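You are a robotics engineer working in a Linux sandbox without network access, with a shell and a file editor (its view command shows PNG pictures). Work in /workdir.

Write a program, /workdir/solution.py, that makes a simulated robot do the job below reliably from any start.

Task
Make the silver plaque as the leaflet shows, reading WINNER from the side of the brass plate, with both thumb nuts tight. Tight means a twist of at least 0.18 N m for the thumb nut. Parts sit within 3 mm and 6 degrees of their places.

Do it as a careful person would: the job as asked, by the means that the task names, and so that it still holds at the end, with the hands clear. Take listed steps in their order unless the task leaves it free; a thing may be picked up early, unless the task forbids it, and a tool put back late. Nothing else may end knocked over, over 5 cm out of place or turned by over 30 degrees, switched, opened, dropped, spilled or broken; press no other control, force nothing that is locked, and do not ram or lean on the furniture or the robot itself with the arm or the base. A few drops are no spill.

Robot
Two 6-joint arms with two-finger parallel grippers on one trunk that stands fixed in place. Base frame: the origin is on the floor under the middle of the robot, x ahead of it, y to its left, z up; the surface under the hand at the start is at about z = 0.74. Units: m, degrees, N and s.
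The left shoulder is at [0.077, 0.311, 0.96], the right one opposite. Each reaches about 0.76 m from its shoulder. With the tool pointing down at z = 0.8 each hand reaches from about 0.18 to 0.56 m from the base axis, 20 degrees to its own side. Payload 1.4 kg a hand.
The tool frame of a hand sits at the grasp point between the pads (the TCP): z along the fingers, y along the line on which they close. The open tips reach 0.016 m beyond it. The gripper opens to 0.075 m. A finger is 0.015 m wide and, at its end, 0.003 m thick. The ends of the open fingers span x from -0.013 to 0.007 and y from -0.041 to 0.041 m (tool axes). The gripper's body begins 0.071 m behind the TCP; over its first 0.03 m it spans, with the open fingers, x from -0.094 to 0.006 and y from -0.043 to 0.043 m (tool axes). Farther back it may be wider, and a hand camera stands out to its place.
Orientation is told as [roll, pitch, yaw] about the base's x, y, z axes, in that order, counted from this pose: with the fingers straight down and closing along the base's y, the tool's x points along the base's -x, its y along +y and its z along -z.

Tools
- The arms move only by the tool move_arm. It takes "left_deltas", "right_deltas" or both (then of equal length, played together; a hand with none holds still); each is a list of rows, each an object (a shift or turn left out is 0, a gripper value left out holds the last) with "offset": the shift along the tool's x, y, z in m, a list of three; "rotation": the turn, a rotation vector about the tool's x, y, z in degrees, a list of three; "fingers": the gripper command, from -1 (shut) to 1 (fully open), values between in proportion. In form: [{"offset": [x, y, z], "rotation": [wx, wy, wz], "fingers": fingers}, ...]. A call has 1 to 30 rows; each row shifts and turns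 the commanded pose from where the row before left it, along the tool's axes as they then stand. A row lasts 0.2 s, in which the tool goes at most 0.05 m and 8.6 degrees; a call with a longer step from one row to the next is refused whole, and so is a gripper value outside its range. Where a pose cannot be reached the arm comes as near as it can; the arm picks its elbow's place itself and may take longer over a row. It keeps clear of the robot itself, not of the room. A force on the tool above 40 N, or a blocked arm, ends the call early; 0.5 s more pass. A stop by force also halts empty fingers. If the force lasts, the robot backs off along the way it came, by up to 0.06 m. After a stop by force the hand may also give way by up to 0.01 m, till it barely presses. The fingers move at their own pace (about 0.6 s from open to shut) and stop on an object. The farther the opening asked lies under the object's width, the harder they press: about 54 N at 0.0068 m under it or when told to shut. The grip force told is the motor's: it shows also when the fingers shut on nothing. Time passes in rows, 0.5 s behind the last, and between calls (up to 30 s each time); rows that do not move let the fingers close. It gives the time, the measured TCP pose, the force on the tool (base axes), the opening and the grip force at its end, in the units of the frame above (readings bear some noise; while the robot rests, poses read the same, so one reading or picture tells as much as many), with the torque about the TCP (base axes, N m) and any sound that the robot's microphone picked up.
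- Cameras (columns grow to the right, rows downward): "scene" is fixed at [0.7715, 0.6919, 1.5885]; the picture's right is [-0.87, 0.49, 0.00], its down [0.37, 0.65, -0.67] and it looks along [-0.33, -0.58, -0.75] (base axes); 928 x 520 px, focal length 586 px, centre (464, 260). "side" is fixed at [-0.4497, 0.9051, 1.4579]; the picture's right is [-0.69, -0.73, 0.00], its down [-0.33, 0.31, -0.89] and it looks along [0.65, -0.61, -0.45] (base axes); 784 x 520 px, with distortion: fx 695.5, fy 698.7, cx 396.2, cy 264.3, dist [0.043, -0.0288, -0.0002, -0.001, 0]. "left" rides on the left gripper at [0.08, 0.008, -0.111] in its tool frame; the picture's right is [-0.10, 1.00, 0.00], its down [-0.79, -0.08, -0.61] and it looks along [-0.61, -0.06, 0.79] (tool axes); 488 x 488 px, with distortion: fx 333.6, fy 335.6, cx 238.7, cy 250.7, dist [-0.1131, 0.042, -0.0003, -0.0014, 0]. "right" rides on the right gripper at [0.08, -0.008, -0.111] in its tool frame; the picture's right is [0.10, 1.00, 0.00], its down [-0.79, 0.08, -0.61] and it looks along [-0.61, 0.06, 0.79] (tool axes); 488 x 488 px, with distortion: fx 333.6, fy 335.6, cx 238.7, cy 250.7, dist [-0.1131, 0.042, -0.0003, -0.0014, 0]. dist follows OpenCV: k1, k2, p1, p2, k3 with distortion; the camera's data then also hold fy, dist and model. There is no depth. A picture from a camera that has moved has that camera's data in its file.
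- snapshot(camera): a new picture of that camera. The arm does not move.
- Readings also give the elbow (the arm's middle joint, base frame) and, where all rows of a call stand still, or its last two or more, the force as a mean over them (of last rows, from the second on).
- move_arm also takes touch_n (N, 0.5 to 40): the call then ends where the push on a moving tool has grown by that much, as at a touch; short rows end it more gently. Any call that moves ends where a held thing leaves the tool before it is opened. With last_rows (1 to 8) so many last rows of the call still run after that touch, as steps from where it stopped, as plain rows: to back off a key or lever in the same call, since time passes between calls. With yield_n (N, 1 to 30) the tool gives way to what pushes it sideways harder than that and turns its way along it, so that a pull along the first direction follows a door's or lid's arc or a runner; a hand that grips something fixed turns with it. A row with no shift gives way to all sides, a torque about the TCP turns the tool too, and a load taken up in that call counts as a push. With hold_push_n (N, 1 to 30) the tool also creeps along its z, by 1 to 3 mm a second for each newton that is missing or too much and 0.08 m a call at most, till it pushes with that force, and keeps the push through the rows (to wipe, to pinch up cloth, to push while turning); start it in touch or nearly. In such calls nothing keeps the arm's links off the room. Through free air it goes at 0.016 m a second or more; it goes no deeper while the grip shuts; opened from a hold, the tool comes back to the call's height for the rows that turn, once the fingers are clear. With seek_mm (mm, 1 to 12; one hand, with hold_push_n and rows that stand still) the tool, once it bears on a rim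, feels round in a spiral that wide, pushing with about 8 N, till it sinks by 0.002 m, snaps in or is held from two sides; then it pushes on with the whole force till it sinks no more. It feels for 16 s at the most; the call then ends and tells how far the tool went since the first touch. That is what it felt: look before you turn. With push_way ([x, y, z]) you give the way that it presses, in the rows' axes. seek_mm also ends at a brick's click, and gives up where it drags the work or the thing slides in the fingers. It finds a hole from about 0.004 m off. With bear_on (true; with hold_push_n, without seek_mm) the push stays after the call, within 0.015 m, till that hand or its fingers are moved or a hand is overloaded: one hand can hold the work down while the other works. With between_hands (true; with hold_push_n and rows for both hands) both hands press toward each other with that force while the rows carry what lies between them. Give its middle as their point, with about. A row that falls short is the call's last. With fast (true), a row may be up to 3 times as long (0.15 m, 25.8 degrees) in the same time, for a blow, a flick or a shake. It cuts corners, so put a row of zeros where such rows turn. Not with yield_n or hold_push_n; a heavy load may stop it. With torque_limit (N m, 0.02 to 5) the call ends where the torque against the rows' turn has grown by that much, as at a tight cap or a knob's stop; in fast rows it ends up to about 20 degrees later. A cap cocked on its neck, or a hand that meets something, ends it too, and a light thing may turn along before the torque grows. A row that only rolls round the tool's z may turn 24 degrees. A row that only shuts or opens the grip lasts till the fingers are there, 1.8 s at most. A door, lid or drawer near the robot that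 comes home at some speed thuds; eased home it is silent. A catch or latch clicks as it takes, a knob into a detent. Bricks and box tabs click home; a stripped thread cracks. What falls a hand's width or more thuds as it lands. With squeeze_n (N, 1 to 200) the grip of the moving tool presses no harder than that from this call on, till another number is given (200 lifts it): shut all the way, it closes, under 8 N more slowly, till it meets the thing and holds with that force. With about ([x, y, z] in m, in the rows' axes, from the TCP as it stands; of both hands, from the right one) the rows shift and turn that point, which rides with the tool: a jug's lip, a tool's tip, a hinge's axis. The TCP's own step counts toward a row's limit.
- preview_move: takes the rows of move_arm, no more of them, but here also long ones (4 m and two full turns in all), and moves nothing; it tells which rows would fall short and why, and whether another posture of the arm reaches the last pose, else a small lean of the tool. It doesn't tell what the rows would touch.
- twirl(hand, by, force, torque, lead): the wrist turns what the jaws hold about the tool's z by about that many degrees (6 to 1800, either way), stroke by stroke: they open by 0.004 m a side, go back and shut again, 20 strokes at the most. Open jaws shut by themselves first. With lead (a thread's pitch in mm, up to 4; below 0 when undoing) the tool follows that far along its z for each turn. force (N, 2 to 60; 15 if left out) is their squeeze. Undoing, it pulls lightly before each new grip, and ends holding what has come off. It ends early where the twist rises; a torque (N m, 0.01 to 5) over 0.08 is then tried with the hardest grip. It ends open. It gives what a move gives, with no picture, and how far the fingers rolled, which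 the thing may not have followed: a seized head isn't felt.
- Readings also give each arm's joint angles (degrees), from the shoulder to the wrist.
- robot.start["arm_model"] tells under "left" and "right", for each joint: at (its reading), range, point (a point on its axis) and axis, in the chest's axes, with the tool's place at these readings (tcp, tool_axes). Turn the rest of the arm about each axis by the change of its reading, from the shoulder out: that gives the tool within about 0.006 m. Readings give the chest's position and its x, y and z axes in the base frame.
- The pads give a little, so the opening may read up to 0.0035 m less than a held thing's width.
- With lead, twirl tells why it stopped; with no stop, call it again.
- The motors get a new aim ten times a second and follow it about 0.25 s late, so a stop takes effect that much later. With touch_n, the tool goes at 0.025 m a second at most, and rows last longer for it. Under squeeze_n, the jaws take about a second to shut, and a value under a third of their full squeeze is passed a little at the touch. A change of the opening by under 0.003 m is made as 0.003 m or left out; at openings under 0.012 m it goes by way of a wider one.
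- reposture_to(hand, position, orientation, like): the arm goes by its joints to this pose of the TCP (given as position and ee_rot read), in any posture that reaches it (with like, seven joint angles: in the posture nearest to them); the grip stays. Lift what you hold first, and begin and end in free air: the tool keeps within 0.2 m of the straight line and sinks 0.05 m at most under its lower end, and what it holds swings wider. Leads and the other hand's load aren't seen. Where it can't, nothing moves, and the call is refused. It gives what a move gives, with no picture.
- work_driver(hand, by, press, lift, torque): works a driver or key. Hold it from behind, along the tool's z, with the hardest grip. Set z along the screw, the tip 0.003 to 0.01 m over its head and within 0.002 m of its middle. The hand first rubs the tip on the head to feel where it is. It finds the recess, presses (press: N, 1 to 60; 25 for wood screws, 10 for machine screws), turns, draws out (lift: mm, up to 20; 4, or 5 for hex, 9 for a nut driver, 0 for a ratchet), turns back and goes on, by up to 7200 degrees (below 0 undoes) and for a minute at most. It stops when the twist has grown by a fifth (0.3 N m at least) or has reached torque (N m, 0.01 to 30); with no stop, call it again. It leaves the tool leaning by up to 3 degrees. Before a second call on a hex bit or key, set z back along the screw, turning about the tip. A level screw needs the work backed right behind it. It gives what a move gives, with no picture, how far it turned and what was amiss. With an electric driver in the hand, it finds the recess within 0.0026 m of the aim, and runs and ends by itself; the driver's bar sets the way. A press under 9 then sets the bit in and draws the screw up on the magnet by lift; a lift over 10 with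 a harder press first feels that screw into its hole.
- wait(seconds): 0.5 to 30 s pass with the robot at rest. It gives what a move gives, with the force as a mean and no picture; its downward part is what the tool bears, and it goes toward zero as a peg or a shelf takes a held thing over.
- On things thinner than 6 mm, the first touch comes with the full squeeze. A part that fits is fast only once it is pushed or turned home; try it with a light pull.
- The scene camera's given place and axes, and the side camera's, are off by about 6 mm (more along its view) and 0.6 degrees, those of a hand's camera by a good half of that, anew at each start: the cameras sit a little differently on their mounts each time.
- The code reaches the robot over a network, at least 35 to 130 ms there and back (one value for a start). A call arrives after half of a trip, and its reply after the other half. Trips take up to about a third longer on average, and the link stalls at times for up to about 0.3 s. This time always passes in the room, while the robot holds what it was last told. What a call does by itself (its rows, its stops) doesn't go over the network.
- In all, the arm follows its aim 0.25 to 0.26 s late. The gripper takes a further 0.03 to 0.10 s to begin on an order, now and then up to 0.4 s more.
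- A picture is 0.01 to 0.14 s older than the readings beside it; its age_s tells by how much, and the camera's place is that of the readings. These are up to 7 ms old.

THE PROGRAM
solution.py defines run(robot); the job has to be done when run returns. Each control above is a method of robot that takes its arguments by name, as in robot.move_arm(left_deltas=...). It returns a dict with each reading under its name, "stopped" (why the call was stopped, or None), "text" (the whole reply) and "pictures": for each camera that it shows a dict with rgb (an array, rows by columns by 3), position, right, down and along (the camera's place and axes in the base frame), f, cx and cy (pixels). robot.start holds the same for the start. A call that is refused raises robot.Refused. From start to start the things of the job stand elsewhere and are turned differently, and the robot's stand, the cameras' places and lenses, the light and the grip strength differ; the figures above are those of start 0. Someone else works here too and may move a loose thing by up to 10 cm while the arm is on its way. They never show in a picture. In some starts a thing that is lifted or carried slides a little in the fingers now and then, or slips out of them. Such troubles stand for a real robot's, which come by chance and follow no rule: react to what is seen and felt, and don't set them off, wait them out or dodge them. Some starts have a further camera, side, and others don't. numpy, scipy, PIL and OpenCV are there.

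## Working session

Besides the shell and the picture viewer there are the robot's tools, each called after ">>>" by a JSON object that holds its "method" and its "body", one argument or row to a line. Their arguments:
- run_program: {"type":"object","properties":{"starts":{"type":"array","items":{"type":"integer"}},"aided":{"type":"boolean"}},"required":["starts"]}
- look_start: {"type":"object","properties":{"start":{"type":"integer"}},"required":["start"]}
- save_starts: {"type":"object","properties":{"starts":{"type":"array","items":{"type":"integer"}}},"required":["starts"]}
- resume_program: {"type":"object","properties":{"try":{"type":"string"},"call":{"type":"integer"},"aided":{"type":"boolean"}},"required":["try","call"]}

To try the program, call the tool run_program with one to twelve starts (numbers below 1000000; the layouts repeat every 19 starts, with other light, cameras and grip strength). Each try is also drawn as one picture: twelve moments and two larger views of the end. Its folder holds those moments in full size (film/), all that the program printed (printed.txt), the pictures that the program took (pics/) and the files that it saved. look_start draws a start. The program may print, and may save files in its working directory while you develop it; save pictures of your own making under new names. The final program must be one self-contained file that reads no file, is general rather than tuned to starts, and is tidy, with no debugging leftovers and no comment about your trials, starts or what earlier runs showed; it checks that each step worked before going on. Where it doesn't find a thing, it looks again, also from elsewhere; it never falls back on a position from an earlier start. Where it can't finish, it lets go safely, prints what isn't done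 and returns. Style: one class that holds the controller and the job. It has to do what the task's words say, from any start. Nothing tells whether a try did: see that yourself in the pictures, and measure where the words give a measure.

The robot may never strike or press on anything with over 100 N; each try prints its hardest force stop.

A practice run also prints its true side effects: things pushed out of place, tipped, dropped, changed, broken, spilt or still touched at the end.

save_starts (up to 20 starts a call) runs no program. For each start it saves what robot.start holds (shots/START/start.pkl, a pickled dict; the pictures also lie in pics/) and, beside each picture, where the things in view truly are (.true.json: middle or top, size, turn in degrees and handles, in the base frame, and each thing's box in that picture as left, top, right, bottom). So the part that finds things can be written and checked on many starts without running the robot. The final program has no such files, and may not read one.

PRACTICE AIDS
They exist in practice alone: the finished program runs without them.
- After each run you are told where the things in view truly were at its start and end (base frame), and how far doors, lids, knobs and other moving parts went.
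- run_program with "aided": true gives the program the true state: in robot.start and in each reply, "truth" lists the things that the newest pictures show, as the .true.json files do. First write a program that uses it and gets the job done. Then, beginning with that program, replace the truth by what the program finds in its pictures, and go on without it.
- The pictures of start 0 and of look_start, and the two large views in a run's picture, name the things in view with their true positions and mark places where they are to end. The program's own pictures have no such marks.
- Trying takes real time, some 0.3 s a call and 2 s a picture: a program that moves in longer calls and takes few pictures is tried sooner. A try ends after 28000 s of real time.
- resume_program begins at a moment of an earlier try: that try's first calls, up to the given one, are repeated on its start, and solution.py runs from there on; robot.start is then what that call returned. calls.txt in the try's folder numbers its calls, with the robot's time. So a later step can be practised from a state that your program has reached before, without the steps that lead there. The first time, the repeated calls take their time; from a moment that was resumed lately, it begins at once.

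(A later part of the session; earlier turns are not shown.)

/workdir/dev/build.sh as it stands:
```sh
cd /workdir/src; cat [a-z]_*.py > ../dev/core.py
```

>>> {"method": "run_program", "body": {
  "starts": [202,205,206,208,209,210,211,212,213,214,215,216]
}}

```text
start 202: the program ran to its end; ended at 1098 s after 607 calls; force stops 0; side effects: none; picture: runs/033_start202/film.png
truly, at the start (base frame, m): backing strip middle [0.508, 0.115, 0.765], turned -90.0 degrees; window strip middle [0.42, 0.115, 0.765], turned -90.0 degrees; star tile middle [0.574, -0.113, 0.759], turned 79.0 degrees; letter w tile middle [0.42, 0.365, 0.759], turned 0.0 degrees; letter i tile middle [0.377, -0.202, 0.759], turned 106.0 degrees; letter n tile middle [0.587, 0.455, 0.759], turned 9.0 degrees; letter n tile middle [0.509, -0.157, 0.759], turned -169.0 degrees; letter e tile middle [0.372, 0.395, 0.759], turned -30.0 degrees; letter r tile middle [0.431, 0.447, 0.759], turned 79.0 degrees; star tile middle [0.442, -0.24, 0.759], turned -85.0 degrees; thumb nut middle [0.523, 0.456, 0.76], turned 39.0 degrees; thumb nut middle [0.569, -0.197, 0.76], turned -153.0 degrees; strip rest middle [0.465, 0.115, 0.755], turned -90.0 degrees; letter l tile middle [0.49, 0.365, 0.759], turned -90.0 degrees; plaque base middle [0.622, 0.115, 0.775], turned -90.0 degrees; plaque project board middle [0.64, 0.115, 0.744], turned -90.0 degrees
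truly, at the end (base frame, m): backing strip middle [0.636, 0.113, 0.777], turned -91.0 degrees; window strip middle [0.636, 0.114, 0.785], turned -91.0 degrees; star tile middle [0.638, 0.237, 0.791], turned 89.0 degrees; letter w tile middle [0.637, 0.202, 0.791], turned -91.0 degrees; letter i tile middle [0.636, 0.167, 0.791], turned 89.0 degrees; letter n tile middle [0.635, 0.097, 0.791], turned -91.0 degrees; letter n tile middle [0.636, 0.132, 0.791], turned -91.0 degrees; letter e tile middle [0.635, 0.062, 0.791], turned -91.0 degrees; letter r tile middle [0.634, 0.027, 0.791], turned -91.0 degrees; star tile middle [0.633, -0.009, 0.791], turned -91.0 degrees; thumb nut middle [0.638, 0.282, 0.8], turned -34.0 degrees; thumb nut middle [0.633, -0.054, 0.8], turned -126.0 degrees; letter l tile middle [0.49, 0.365, 0.759], turned -90.0 degrees; letter t tile middle [0.42, -0.135, 0.759], turned -180.0 degrees; strip rest middle [0.463, 0.115, 0.755], turned -91.0 degrees
[488 t=894 r=1633] RECOVER R 4 None None
[495 t=905 r=1644] relocate base 8 2
The plaque is finished.
[607 t=1098 r=1895] END

start 205: the program ran to its end; ended at 1190 s after 670 calls; force stops 0; side effects: none; picture: runs/033_start205/film.png
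truly, at the start (base frame, m): backing strip middle [0.458, 0.065, 0.765], turned -90.0 degrees; window strip middle [0.37, 0.065, 0.765], turned -90.0 degrees; star tile middle [0.653, -0.197, 0.759], turned 111.0 degrees; letter w tile middle [0.37, 0.315, 0.759], turned 0.0 degrees; letter i tile middle [0.452, -0.303, 0.756], turned 38.0 degrees; letter n tile middle [0.649, 0.412, 0.759], turned 169.0 degrees; letter n tile middle [0.44, -0.185, 0.759], turned -90.0 degrees; letter e tile middle [0.644, 0.31, 0.759], turned 112.0 degrees; letter r tile middle [0.498, 0.348, 0.759], turned -42.0 degrees; star tile middle [0.444, -0.228, 0.759], turned 68.0 degrees; thumb nut middle [0.6, 0.419, 0.76], turned -135.0 degrees; thumb nut middle [0.643, -0.273, 0.76], turned -76.0 degrees; strip rest middle [0.415, 0.065, 0.755], turned -90.0 degrees; letter l tile middle [0.44, 0.315, 0.759], turned -90.0 degrees; plaque base middle [0.572, 0.065, 0.775], turned -90.0 degrees; letter t tile middle [0.37, -0.185, 0.759], turned -180.0 degrees
truly, at the end (base frame, m): backing strip middle [0.583, 0.066, 0.777], turned -91.0 degrees; window strip middle [0.583, 0.065, 0.785], turned -91.0 degrees; star tile middle [0.581, -0.058, 0.791], turned 90.0 degrees; letter w tile middle [0.583, 0.153, 0.791], turned -91.0 degrees; letter i tile middle [0.583, 0.118, 0.791], turned 90.0 degrees; letter n tile middle [0.582, 0.048, 0.791], turned 90.0 degrees; letter n tile middle [0.583, 0.083, 0.791], turned -90.0 degrees; letter e tile middle [0.582, 0.013, 0.791], turned -91.0 degrees; letter r tile middle [0.582, -0.022, 0.791], turned -91.0 degrees; star tile middle [0.584, 0.188, 0.791], turned 90.0 degrees; thumb nut middle [0.584, 0.233, 0.8], turned -55.0 degrees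; thumb nut middle [0.581, -0.103, 0.8], turned -60.0 degrees; letter l tile middle [0.44, 0.315, 0.759], turned -90.0 degrees; letter t tile middle [0.37, -0.185, 0.759], turned -180.0 degrees; strip rest middle [0.417, 0.067, 0.755], turned -90.0 degrees; towel middle [0.634, 0.59, 0.764], its own corners [[0.589, 0.715, 0.741], [0.689, 0.608, 0.741], [0.519, 0.508, 0.745], [0.66, 0.7, 0.767]], 16% lying open
The plaque is finished.
[670 t=1190 r=2004] END

start 206: the program ran to its end; ended at 1280 s after 693 calls; force stops 0; side effects: none; picture: runs/033_start206/film.png
truly, at the start (base frame, m): backing strip middle [0.458, 0.115, 0.765], turned -90.0 degrees; window strip middle [0.37, 0.115, 0.765], turned -90.0 degrees; star tile middle [0.557, -0.136, 0.759], turned -11.0 degrees; letter w tile middle [0.37, 0.365, 0.759], turned 0.0 degrees; letter i tile middle [0.511, -0.218, 0.759], turned 108.0 degrees; letter n tile middle [0.407, 0.482, 0.757], turned -152.0 degrees; letter n tile middle [0.44, -0.135, 0.759], turned -90.0 degrees; letter e tile middle [0.34, 0.427, 0.759], turned 104.0 degrees; letter r tile middle [0.51, 0.489, 0.754], turned -79.0 degrees; star tile middle [0.657, -0.183, 0.759], turned 59.0 degrees; thumb nut middle [0.619, 0.38, 0.76], turned -173.0 degrees; thumb nut middle [0.337, -0.234, 0.76], turned 84.0 degrees; strip rest middle [0.415, 0.115, 0.755], turned -90.0 degrees; letter l tile middle [0.44, 0.365, 0.759], turned -90.0 degrees; plaque base middle [0.572, 0.115, 0.775], turned -90.0 degrees; plaque project board middle [0.59, 0.115, 0.744], turned -90.0 degrees
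truly, at the end (base frame, m): backing strip middle [0.582, 0.115, 0.777], turned -90.0 degrees; window strip middle [0.582, 0.115, 0.785], turned -90.0 degrees; star tile middle [0.581, -0.007, 0.791], turned 90.0 degrees; letter w tile middle [0.582, 0.203, 0.791], turned -90.0 degrees; letter i tile middle [0.582, 0.168, 0.791], turned 90.0 degrees; letter n tile middle [0.581, 0.098, 0.791], turned 90.0 degrees; letter n tile middle [0.582, 0.133, 0.791], turned -90.0 degrees; letter e tile middle [0.581, 0.063, 0.791], turned -90.0 degrees; letter r tile middle [0.581, 0.028, 0.791], turned -90.0 degrees; star tile middle [0.582, 0.238, 0.791], turned 90.0 degrees; thumb nut middle [0.583, 0.283, 0.8], turned -6.0 degrees; thumb nut middle [0.581, -0.053, 0.8], turned -176.0 degrees; letter l tile middle [0.44, 0.365, 0.759], turned -90.0 degrees; letter t tile middle [0.37, -0.135, 0.759], turned -180.0 degrees; strip rest middle [0.417, 0.116, 0.755], turned -91.0 degrees
[589 t=1085 r=2043] RECOVER star 8 None None
[597 t=1106 r=2060] relocate base 8 2
The plaque is finished.
[693 t=1280 r=2282] END

start 208: the program ran to its end; ended at 1653 s after 878 calls; force stops 0; side effects: none; picture: runs/033_start208/film.png
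truly, at the start (base frame, m): backing strip middle [0.458, -0.035, 0.765], turned -90.0 degrees; window strip middle [0.37, -0.035, 0.765], turned -90.0 degrees; star tile middle [0.552, -0.302, 0.759], turned 65.0 degrees; letter w tile middle [0.37, 0.215, 0.759], turned 0.0 degrees; letter i tile middle [0.419, -0.373, 0.759], turned 87.0 degrees; letter n tile middle [0.484, 0.31, 0.759], turned 158.0 degrees; letter n tile middle [0.44, -0.285, 0.759], turned -90.0 degrees; letter e tile middle [0.726, 0.318, 0.759], turned -170.0 degrees; letter r tile middle [0.665, 0.28, 0.759], turned 40.0 degrees; star tile middle [0.643, -0.352, 0.759], turned -51.0 degrees; thumb nut middle [0.56, 0.315, 0.76], turned 150.0 degrees; thumb nut middle [0.486, -0.378, 0.76], turned 161.0 degrees; letter t tile middle [0.37, -0.285, 0.759], turned -180.0 degrees; strip rest middle [0.415, -0.035, 0.755], turned -90.0 degrees; letter l tile middle [0.44, 0.215, 0.759], turned -90.0 degrees; plaque base middle [0.572, -0.035, 0.775], turned -90.0 degrees
truly, at the end (base frame, m): backing strip middle [0.583, -0.037, 0.777], turned -89.0 degrees; window strip middle [0.582, -0.037, 0.785], turned -89.0 degrees; star tile middle [0.58, 0.086, 0.791], turned 91.0 degrees; letter w tile middle [0.58, 0.05, 0.791], turned -89.0 degrees; letter i tile middle [0.581, 0.015, 0.791], turned -89.0 degrees; letter n tile middle [0.582, -0.055, 0.791], turned 91.0 degrees; letter n tile middle [0.582, -0.02, 0.791], turned 91.0 degrees; letter e tile middle [0.583, -0.089, 0.791], turned -89.0 degrees; letter r tile middle [0.583, -0.125, 0.791], turned -89.0 degrees; star tile middle [0.584, -0.16, 0.791], turned -89.0 degrees; thumb nut middle [0.579, 0.131, 0.8], turned -8.0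 degrees; thumb nut middle [0.586, -0.205, 0.8], turned 40.0 degrees; letter t tile middle [0.37, -0.285, 0.759], turned -180.0 degrees; letter l tile middle [0.44, 0.215, 0.759], turned -90.0 degrees; towel middle [0.634, 0.49, 0.764], its own corners [[0.589, 0.615, 0.741], [0.69, 0.508, 0.741], [0.519, 0.408, 0.745], [0.66, 0.599, 0.767]], 16% lying open
[330 t=524 r=1247] RECOVER nut 10 None None
[338 t=544 r=1262] relocate base 8 2
345 move_arm STOPPED stopped in row 4 (right hand): the held thing left the tool; the commanded pose is now the
[346 t=556 r=1272] RECOVER nut 13 right 0.0
[357 t=578 r=1288] relocate base 8 2
[375 t=629 r=1348] RECOVER nut 14 None None
[383 t=652 r=1366] relocate base 8 2
393 move_arm STOPPED stopped in row 7 (right hand): the held thing left the tool; the commanded pose is now the
[394 t=687 r=1406] RECOVER nut 16 right 0.0
[405 t=711 r=1422] relocate base 8 2
[798 t=1522 r=2680] RECOVER star 11 None None
[814 t=1553 r=2707] relocate base 8 2
The plaque is finished.
[878 t=1652 r=2871] END

start 209: the program ran to its end; ended at 1262 s after 673 calls; force stops 0; side effects: none; picture: runs/033_start209/film.png
truly, at the start (base frame, m): backing strip middle [0.458, 0.065, 0.765], turned -90.0 degrees; window strip middle [0.37, 0.065, 0.765], turned -90.0 degrees; star tile middle [0.488, -0.173, 0.759], turned -32.0 degrees; letter w tile middle [0.37, 0.315, 0.759], turned 0.0 degrees; letter i tile middle [0.365, -0.288, 0.759], turned 9.0 degrees; letter n tile middle [0.639, 0.328, 0.759], turned 9.0 degrees; letter n tile middle [0.44, -0.185, 0.759], turned -90.0 degrees; letter e tile middle [0.343, 0.403, 0.759], turned -91.0 degrees; letter r tile middle [0.399, 0.422, 0.759], turned -3.0 degrees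; star tile middle [0.71, -0.304, 0.756], turned -23.0 degrees; thumb nut middle [0.644, 0.376, 0.76], turned 7.0 degrees; thumb nut middle [0.48, -0.225, 0.76], turned 91.0 degrees; letter t tile middle [0.37, -0.185, 0.759], turned -180.0 degrees; strip rest middle [0.415, 0.065, 0.755], turned -90.0 degrees; letter l tile middle [0.44, 0.315, 0.759], turned -90.0 degrees; plaque base middle [0.572, 0.065, 0.775], turned -90.0 degrees
truly, at the end (base frame, m): backing strip middle [0.586, 0.066, 0.777], turned -92.0 degrees; window strip middle [0.586, 0.066, 0.785], turned -92.0 degrees; star tile middle [0.589, 0.188, 0.791], turned 88.0 degrees; letter w tile middle [0.588, 0.153, 0.791], turned -92.0 degrees; letter i tile middle [0.587, 0.118, 0.791], turned 88.0 degrees; letter n tile middle [0.585, 0.049, 0.791], turned -92.0 degrees; letter n tile middle [0.586, 0.083, 0.791], turned -92.0 degrees; letter e tile middle [0.584, 0.013, 0.791], turned -92.0 degrees; letter r tile middle [0.583, -0.022, 0.791], turned -91.0 degrees; star tile middle [0.582, -0.057, 0.791], turned 88.0 degrees; thumb nut middle [0.592, 0.233, 0.8], turned 171.0 degrees; thumb nut middle [0.58, -0.103, 0.8], turned -42.0 degrees; letter l tile middle [0.44, 0.315, 0.759], turned -90.0 degrees; letter t tile middle [0.37, -0.185, 0.759], turned -180.0 degrees; towel middle [0.634, 0.59, 0.764], its own corners [[0.589, 0.715, 0.741], [0.689, 0.608, 0.741], [0.519, 0.508, 0.745], [0.66, 0.7, 0.767]], 16% lying open
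[452 t=832 r=1774] RECOVER W 4 None None
[459 t=846 r=1787] relocate base 8 2
The plaque is finished.
[673 t=1262 r=2304] END

start 210: the program ran to its end; ended at 1406 s after 744 calls; force stops 0; side effects: none; picture: runs/033_start210/film.png
truly, at the start (base frame, m): backing strip middle [0.508, -0.035, 0.765], turned -90.0 degrees; window strip middle [0.42, -0.035, 0.765], turned -90.0 degrees; star tile middle [0.64, -0.273, 0.759], turned -141.0 degrees; letter w tile middle [0.42, 0.215, 0.759], turned 0.0 degrees; letter i tile middle [0.373, -0.268, 0.759], turned -90.0 degrees; letter n tile middle [0.709, 0.241, 0.759], turned 61.0 degrees; letter n tile middle [0.553, -0.303, 0.759], turned -49.0 degrees; letter e tile middle [0.484, 0.293, 0.759], turned -57.0 degrees; letter r tile middle [0.608, 0.309, 0.759], turned 21.0 degrees; star tile middle [0.581, -0.366, 0.759], turned -83.0 degrees; thumb nut middle [0.396, 0.272, 0.76], turned -161.0 degrees; thumb nut middle [0.363, -0.35, 0.76], turned -66.0 degrees; letter t tile middle [0.42, -0.285, 0.759], turned 180.0 degrees; strip rest middle [0.465, -0.035, 0.755], turned -90.0 degrees; letter l tile middle [0.49, 0.215, 0.759], turned -90.0 degrees; plaque base middle [0.622, -0.035, 0.775], turned -90.0 degrees
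truly, at the end (base frame, m): backing strip middle [0.634, -0.033, 0.777], turned -91.0 degrees; window strip middle [0.634, -0.033, 0.785], turned -91.0 degrees; star tile middle [0.637, 0.089, 0.791], turned 89.0 degrees; letter w tile middle [0.636, 0.054, 0.791], turned -91.0 degrees; letter i tile middle [0.635, 0.019, 0.791], turned 89.0 degrees; letter n tile middle [0.634, -0.051, 0.791], turned -91.0 degrees; letter n tile middle [0.635, -0.016, 0.791], turned 89.0 degrees; letter e tile middle [0.633, -0.086, 0.791], turned -91.0 degrees; letter r tile middle [0.632, -0.121, 0.791], turned -92.0 degrees; star tile middle [0.631, -0.156, 0.791], turned 89.0 degrees; thumb nut middle [0.639, 0.135, 0.8], turned 36.0 degrees; thumb nut middle [0.63, -0.201, 0.8], turned 173.0 degrees; letter t tile middle [0.42, -0.285, 0.759], turned 180.0 degrees; letter l tile middle [0.49, 0.215, 0.759], turned -90.0 degrees; towel middle [0.684, 0.49, 0.764], its own corners [[0.639, 0.615, 0.741], [0.74, 0.508, 0.741], [0.569, 0.408, 0.745], [0.71, 0.599, 0.767]], 16% lying open
[312 t=536 r=1148] RECOVER nut 12 None None
[328 t=566 r=1180] relocate base 8 2
[679 t=1274 r=2383] RECOVER star 11 right 29.0
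[693 t=1310 r=2415] relocate base 8 2
The plaque is finished.
[744 t=1406 r=2568] END

start 211: the program ran to its end; ended at 1189 s after 667 calls; force stops 0; side effects: none; picture: runs/033_start211/film.png
truly, at the start (base frame, m): backing strip middle [0.458, 0.015, 0.765], turned -90.0 degrees; window strip middle [0.37, 0.015, 0.765], turned -90.0 degrees; star tile middle [0.549, -0.242, 0.759], turned 13.0 degrees; letter w tile middle [0.37, 0.265, 0.759], turned 0.0 degrees; letter i tile middle [0.425, -0.287, 0.759], turned -129.0 degrees; letter n tile middle [0.518, 0.364, 0.759], turned 93.0 degrees; letter n tile middle [0.477, -0.249, 0.759], turned 109.0 degrees; letter e tile middle [0.667, 0.265, 0.759], turned -167.0 degrees; letter r tile middle [0.358, 0.356, 0.759], turned -39.0 degrees; star tile middle [0.649, -0.289, 0.759], turned 175.0 degrees; thumb nut middle [0.548, 0.241, 0.76], turned 176.0 degrees; thumb nut middle [0.536, -0.319, 0.76], turned 19.0 degrees; letter l tile middle [0.44, 0.265, 0.759], turned -90.0 degrees; letter t tile middle [0.37, -0.235, 0.759], turned 180.0 degrees; towel middle [0.634, 0.54, 0.764], its own corners [[0.589, 0.665, 0.741], [0.69, 0.558, 0.741], [0.519, 0.458, 0.745], [0.66, 0.649, 0.767]], 16% lying open
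truly, at the end (base frame, m): backing strip middle [0.578, 0.017, 0.777], turned -92.0 degrees; window strip middle [0.578, 0.016, 0.785], turned -92.0 degrees; star tile middle [0.581, 0.139, 0.791], turned -92.0 degrees; letter w tile middle [0.58, 0.104, 0.791], turned -92.0 degrees; letter i tile middle [0.579, 0.069, 0.791], turned -92.0 degrees; letter n tile middle [0.577, -0.001, 0.791], turned 88.0 degrees; letter n tile middle [0.578, 0.034, 0.791], turned -92.0 degrees; letter e tile middle [0.576, -0.036, 0.791], turned -91.0 degrees; letter r tile middle [0.575, -0.071, 0.791], turned -92.0 degrees; star tile middle [0.574, -0.106, 0.791], turned -92.0 degrees; thumb nut middle [0.584, 0.185, 0.8], turned -132.0 degrees; thumb nut middle [0.574, -0.151, 0.8], turned 10.0 degrees; letter l tile middle [0.44, 0.265, 0.759], turned -90.0 degrees; letter t tile middle [0.37, -0.235, 0.759], turned 180.0 degrees; towel middle [0.634, 0.54, 0.764], its own corners [[0.589, 0.665, 0.741], [0.69, 0.558, 0.741], [0.519, 0.458, 0.745], [0.66, 0.649, 0.767]], 16% lying open
The plaque is finished.
[667 t=1189 r=2246] END

start 212: the program ran to its end; ended at 1231 s after 700 calls; force stops 0; side effects: none; picture: runs/033_start212/film.png
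truly, at the start (base frame, m): backing strip middle [0.508, 0.115, 0.765], turned -90.0 degrees; window strip middle [0.42, 0.115, 0.765], turned -90.0 degrees; star tile middle [0.627, -0.112, 0.759], turned -108.0 degrees; letter w tile middle [0.42, 0.365, 0.759], turned 0.0 degrees; letter i tile middle [0.391, -0.212, 0.759], turned -13.0 degrees; letter n tile middle [0.371, 0.353, 0.759], turned 99.0 degrees; letter n tile middle [0.498, -0.15, 0.759], turned -146.0 degrees; letter e tile middle [0.39, 0.445, 0.759], turned -41.0 degrees; letter r tile middle [0.52, 0.415, 0.759], turned 123.0 degrees; star tile middle [0.718, -0.197, 0.759], turned 48.0 degrees; thumb nut middle [0.672, 0.376, 0.76], turned -164.0 degrees; thumb nut middle [0.505, -0.224, 0.76], turned 63.0 degrees; strip rest middle [0.465, 0.115, 0.755], turned -90.0 degrees; letter l tile middle [0.49, 0.365, 0.759], turned -90.0 degrees; plaque base middle [0.622, 0.115, 0.775], turned -90.0 degrees; letter t tile middle [0.42, -0.135, 0.759], turned 180.0 degrees
truly, at the end (base frame, m): backing strip middle [0.63, 0.116, 0.777], turned -90.0 degrees; window strip middle [0.631, 0.116, 0.785], turned -90.0 degrees; star tile middle [0.631, 0.239, 0.791], turned 90.0 degrees; letter w tile middle [0.631, 0.203, 0.791], turned -90.0 degrees; letter i tile middle [0.631, 0.168, 0.791], turned -90.0 degrees; letter n tile middle [0.631, 0.133, 0.791], turned -90.0 degrees; letter n tile middle [0.631, 0.098, 0.791], turned 90.0 degrees; letter e tile middle [0.63, 0.064, 0.791], turned -90.0 degrees; letter r tile middle [0.63, 0.029, 0.791], turned -90.0 degrees; star tile middle [0.63, -0.007, 0.791], turned 90.0 degrees; thumb nut middle [0.632, 0.284, 0.8], turned -2.0 degrees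; thumb nut middle [0.63, -0.052, 0.8], turned -109.0 degrees; letter l tile middle [0.49, 0.365, 0.759], turned -90.0 degrees; letter t tile middle [0.42, -0.135, 0.759], turned 180.0 degrees; strip rest middle [0.464, 0.115, 0.755], turned -90.0 degrees
[597 t=1031 r=1969] RECOVER star 10 None None
[605 t=1053 r=1986] relocate base 8 2
The plaque is finished.
[700 t=1231 r=2206] END

start 213: the program ran to its end; ended at 1221 s after 693 calls; force stops 0; side effects: none; picture: runs/033_start213/film.png
truly, at the start (base frame, m): backing strip middle [0.458, 0.165, 0.765], turned -90.0 degrees; window strip middle [0.37, 0.165, 0.765], turned -90.0 degrees; star tile middle [0.455, -0.092, 0.759], turned 180.0 degrees; letter w tile middle [0.37, 0.415, 0.759], turned 0.0 degrees; letter i tile middle [0.335, -0.164, 0.759], turned 31.0 degrees; letter n tile middle [0.322, 0.381, 0.759], turned -5.0 degrees; letter n tile middle [0.599, -0.071, 0.759], turned -115.0 degrees; letter e tile middle [0.464, 0.478, 0.759], turned 50.0 degrees; letter r tile middle [0.586, 0.503, 0.759], turned -61.0 degrees; star tile middle [0.445, -0.143, 0.759], turned -8.0 degrees; thumb nut middle [0.397, 0.54, 0.752], turned 44.0 degrees; thumb nut middle [0.656, -0.147, 0.76], turned 140.0 degrees; strip rest middle [0.415, 0.165, 0.755], turned -90.0 degrees; letter l tile middle [0.44, 0.415, 0.759], turned -90.0 degrees; plaque base middle [0.572, 0.165, 0.775], turned -90.0 degrees; letter t tile middle [0.37, -0.085, 0.759], turned -180.0 degrees
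truly, at the end (base frame, m): backing strip middle [0.584, 0.166, 0.777], turned -90.0 degrees; window strip middle [0.583, 0.166, 0.785], turned -90.0 degrees; star tile middle [0.583, 0.289, 0.791], turned -90.0 degrees; letter w tile middle [0.583, 0.253, 0.791], turned -90.0 degrees; letter i tile middle [0.583, 0.219, 0.791], turned -90.0 degrees; letter n tile middle [0.583, 0.183, 0.791], turned -90.0 degrees; letter n tile middle [0.583, 0.148, 0.791], turned -90.0 degrees; letter e tile middle [0.583, 0.113, 0.791], turned -90.0 degrees; letter r tile middle [0.583, 0.078, 0.791], turned -90.0 degrees; star tile middle [0.583, 0.043, 0.791], turned 90.0 degrees; thumb nut middle [0.584, 0.335, 0.8], turned -141.0 degrees; thumb nut middle [0.584, -0.001, 0.8], turned 180.0 degrees; letter l tile middle [0.44, 0.415, 0.759], turned -90.0 degrees; strip rest middle [0.412, 0.166, 0.755], turned -92.0 degrees; letter t tile middle [0.37, -0.085, 0.759], turned -180.0 degrees
141 move_arm STOPPED stopped in row 9 (right hand): the held thing left the tool; the commanded pose is now the
[143 t=213 r=297] TURN BACK base ['right']
The plaque is finished.
[693 t=1221 r=2288] END

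start 214: the program ran to its end; ended at 1180 s after 599 calls; force stops 0; side effects: none; picture: runs/033_start214/film.png
truly, at the start (base frame, m): backing strip middle [0.508, 0.015, 0.765], turned -90.0 degrees; window strip middle [0.42, 0.015, 0.765], turned -90.0 degrees; star tile middle [0.595, -0.233, 0.759], turned -7.0 degrees; letter w tile middle [0.42, 0.265, 0.759], turned 0.0 degrees; letter i tile middle [0.636, -0.286, 0.759], turned -14.0 degrees; letter n tile middle [0.396, 0.362, 0.759], turned -160.0 degrees; letter n tile middle [0.475, -0.233, 0.759], turned -171.0 degrees; letter e tile middle [0.698, 0.353, 0.759], turned -154.0 degrees; letter r tile middle [0.6, 0.257, 0.759], turned 11.0 degrees; star tile middle [0.373, -0.28, 0.759], turned -145.0 degrees; thumb nut middle [0.701, 0.29, 0.76], turned 114.0 degrees; thumb nut middle [0.514, -0.339, 0.76], turned 42.0 degrees; strip rest middle [0.465, 0.015, 0.755], turned -90.0 degrees; letter l tile middle [0.49, 0.265, 0.759], turned -90.0 degrees; letter t tile middle [0.42, -0.235, 0.759], turned 180.0 degrees; plaque base middle [0.622, 0.015, 0.775], turned -90.0 degrees
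truly, at the end (base frame, m): backing strip middle [0.637, 0.011, 0.777], turned -90.0 degrees; window strip middle [0.636, 0.011, 0.785], turned -90.0 degrees; star tile middle [0.636, 0.133, 0.791], turned -90.0 degrees; letter w tile middle [0.636, 0.099, 0.791], turned -90.0 degrees; letter i tile middle [0.636, 0.064, 0.791], turned -90.0 degrees; letter n tile middle [0.636, -0.006, 0.791], turned 90.0 degrees; letter n tile middle [0.636, 0.028, 0.791], turned -90.0 degrees; letter e tile middle [0.636, -0.041, 0.791], turned -90.0 degrees; letter r tile middle [0.635, -0.077, 0.791], turned -90.0 degrees; star tile middle [0.635, -0.112, 0.791], turned -90.0 degrees; thumb nut middle [0.638, 0.178, 0.8], turned -177.0 degrees; thumb nut middle [0.636, -0.158, 0.8], turned 62.0 degrees; letter t tile middle [0.42, -0.235, 0.759], turned 180.0 degrees; letter l tile middle [0.49, 0.265, 0.759], turned -90.0 degrees
[510 t=1010 r=1872] RECOVER star 10 None None
[518 t=1031 r=1889] relocate base 8 2
The plaque is finished.
[599 t=1180 r=2092] END

start 215: the program ran to its end; ended at 1267 s after 701 calls; force stops 0; side effects: none; picture: runs/033_start215/film.png
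truly, at the start (base frame, m): backing strip middle [0.458, -0.035, 0.765], turned -90.0 degrees; window strip middle [0.37, -0.035, 0.765], turned -90.0 degrees; star tile middle [0.51, -0.285, 0.759], turned -90.0 degrees; letter w tile middle [0.37, 0.215, 0.759], turned 0.0 degrees; letter i tile middle [0.325, -0.311, 0.759], turned 170.0 degrees; letter n tile middle [0.343, 0.317, 0.759], turned 163.0 degrees; letter n tile middle [0.427, -0.282, 0.759], turned -11.0 degrees; letter e tile middle [0.319, 0.206, 0.759], turned 59.0 degrees; letter r tile middle [0.405, 0.333, 0.756], turned 129.0 degrees; star tile middle [0.374, -0.393, 0.759], turned -178.0 degrees; thumb nut middle [0.645, 0.298, 0.76], turned 63.0 degrees; thumb nut middle [0.656, -0.355, 0.76], turned -1.0 degrees; letter t tile middle [0.37, -0.285, 0.759], turned -180.0 degrees; strip rest middle [0.415, -0.035, 0.755], turned -90.0 degrees; letter l tile middle [0.44, 0.215, 0.759], turned -90.0 degrees; plaque base middle [0.572, -0.035, 0.775], turned -90.0 degrees
truly, at the end (base frame, m): backing strip middle [0.584, -0.033, 0.777], turned -91.0 degrees; window strip middle [0.584, -0.033, 0.785], turned -91.0 degrees; star tile middle [0.585, 0.09, 0.791], turned -91.0 degrees; letter w tile middle [0.584, 0.054, 0.791], turned -91.0 degrees; letter i tile middle [0.584, 0.019, 0.791], turned -90.0 degrees; letter n tile middle [0.583, -0.05, 0.791], turned 89.0 degrees; letter n tile middle [0.584, -0.016, 0.791], turned 89.0 degrees; letter e tile middle [0.583, -0.085, 0.791], turned -91.0 degrees; letter r tile middle [0.582, -0.121, 0.791], turned -91.0 degrees; star tile middle [0.582, -0.156, 0.791], turned -91.0 degrees; thumb nut middle [0.585, 0.136, 0.8], turned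 144.0 degrees; thumb nut middle [0.582, -0.2, 0.8], turned 31.0 degrees; letter t tile middle [0.37, -0.285, 0.759], turned -180.0 degrees; letter l tile middle [0.44, 0.215, 0.759], turned -90.0 degrees; towel middle [0.634, 0.49, 0.764], its own corners [[0.589, 0.615, 0.741], [0.69, 0.508, 0.741], [0.519, 0.408, 0.745], [0.66, 0.599, 0.767]], 16% lying open
74 move_arm STOPPED stopped in row 5 (right hand): the held thing left the tool; the commanded pose is now the
[76 t=122 r=157] TURN BACK base ['right']
97 move_arm STOPPED stopped in row 6 (right hand): the held thing left the tool; the commanded pose is now the
[99 t=147 r=209] TURN BACK base ['right']
The plaque is finished.
[701 t=1267 r=2334] END

start 216: the program ran to its end; ended at 1294 s after 695 calls; force stops 0; side effects: none; picture: runs/033_start216/film.png
truly, at the start (base frame, m): backing strip middle [0.508, 0.065, 0.765], turned -90.0 degrees; window strip middle [0.42, 0.065, 0.765], turned -90.0 degrees; star tile middle [0.619, -0.199, 0.759], turned -116.0 degrees; letter w tile middle [0.42, 0.315, 0.759], turned 0.0 degrees; letter i tile middle [0.444, -0.307, 0.755], turned -131.0 degrees; letter n tile middle [0.64, 0.355, 0.759], turned 121.0 degrees; letter n tile middle [0.463, -0.203, 0.759], turned 14.0 degrees; letter e tile middle [0.56, 0.315, 0.759], turned 180.0 degrees; letter r tile middle [0.493, 0.394, 0.759], turned -144.0 degrees; star tile middle [0.387, -0.276, 0.759], turned -170.0 degrees; thumb nut middle [0.632, 0.41, 0.76], turned -155.0 degrees; thumb nut middle [0.698, -0.292, 0.76], turned 4.0 degrees; letter t tile middle [0.42, -0.185, 0.759], turned 180.0 degrees; strip rest middle [0.465, 0.065, 0.755], turned -90.0 degrees;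 letter l tile middle [0.49, 0.315, 0.759], turned -90.0 degrees; plaque base middle [0.622, 0.065, 0.775], turned -90.0 degrees
truly, at the end (base frame, m): backing strip middle [0.631, 0.063, 0.777], turned -91.0 degrees; window strip middle [0.631, 0.064, 0.785], turned -91.0 degrees; star tile middle [0.632, 0.186, 0.791], turned 89.0 degrees; letter w tile middle [0.632, 0.151, 0.791], turned -91.0 degrees; letter i tile middle [0.631, 0.116, 0.791], turned -91.0 degrees; letter n tile middle [0.63, 0.046, 0.791], turned -91.0 degrees; letter n tile middle [0.631, 0.081, 0.791], turned 89.0 degrees; letter e tile middle [0.63, 0.011, 0.791], turned -91.0 degrees; letter r tile middle [0.629, -0.024, 0.791], turned -91.0 degrees; star tile middle [0.629, -0.059, 0.791], turned -91.0 degrees; thumb nut middle [0.634, 0.231, 0.8], turned 80.0 degrees; thumb nut middle [0.628, -0.105, 0.8], turned -139.0 degrees; letter l tile middle [0.49, 0.315, 0.759], turned -90.0 degrees; letter t tile middle [0.42, -0.185, 0.759], turned 180.0 degrees
The plaque is finished.
[695 t=1294 r=2372] END
```

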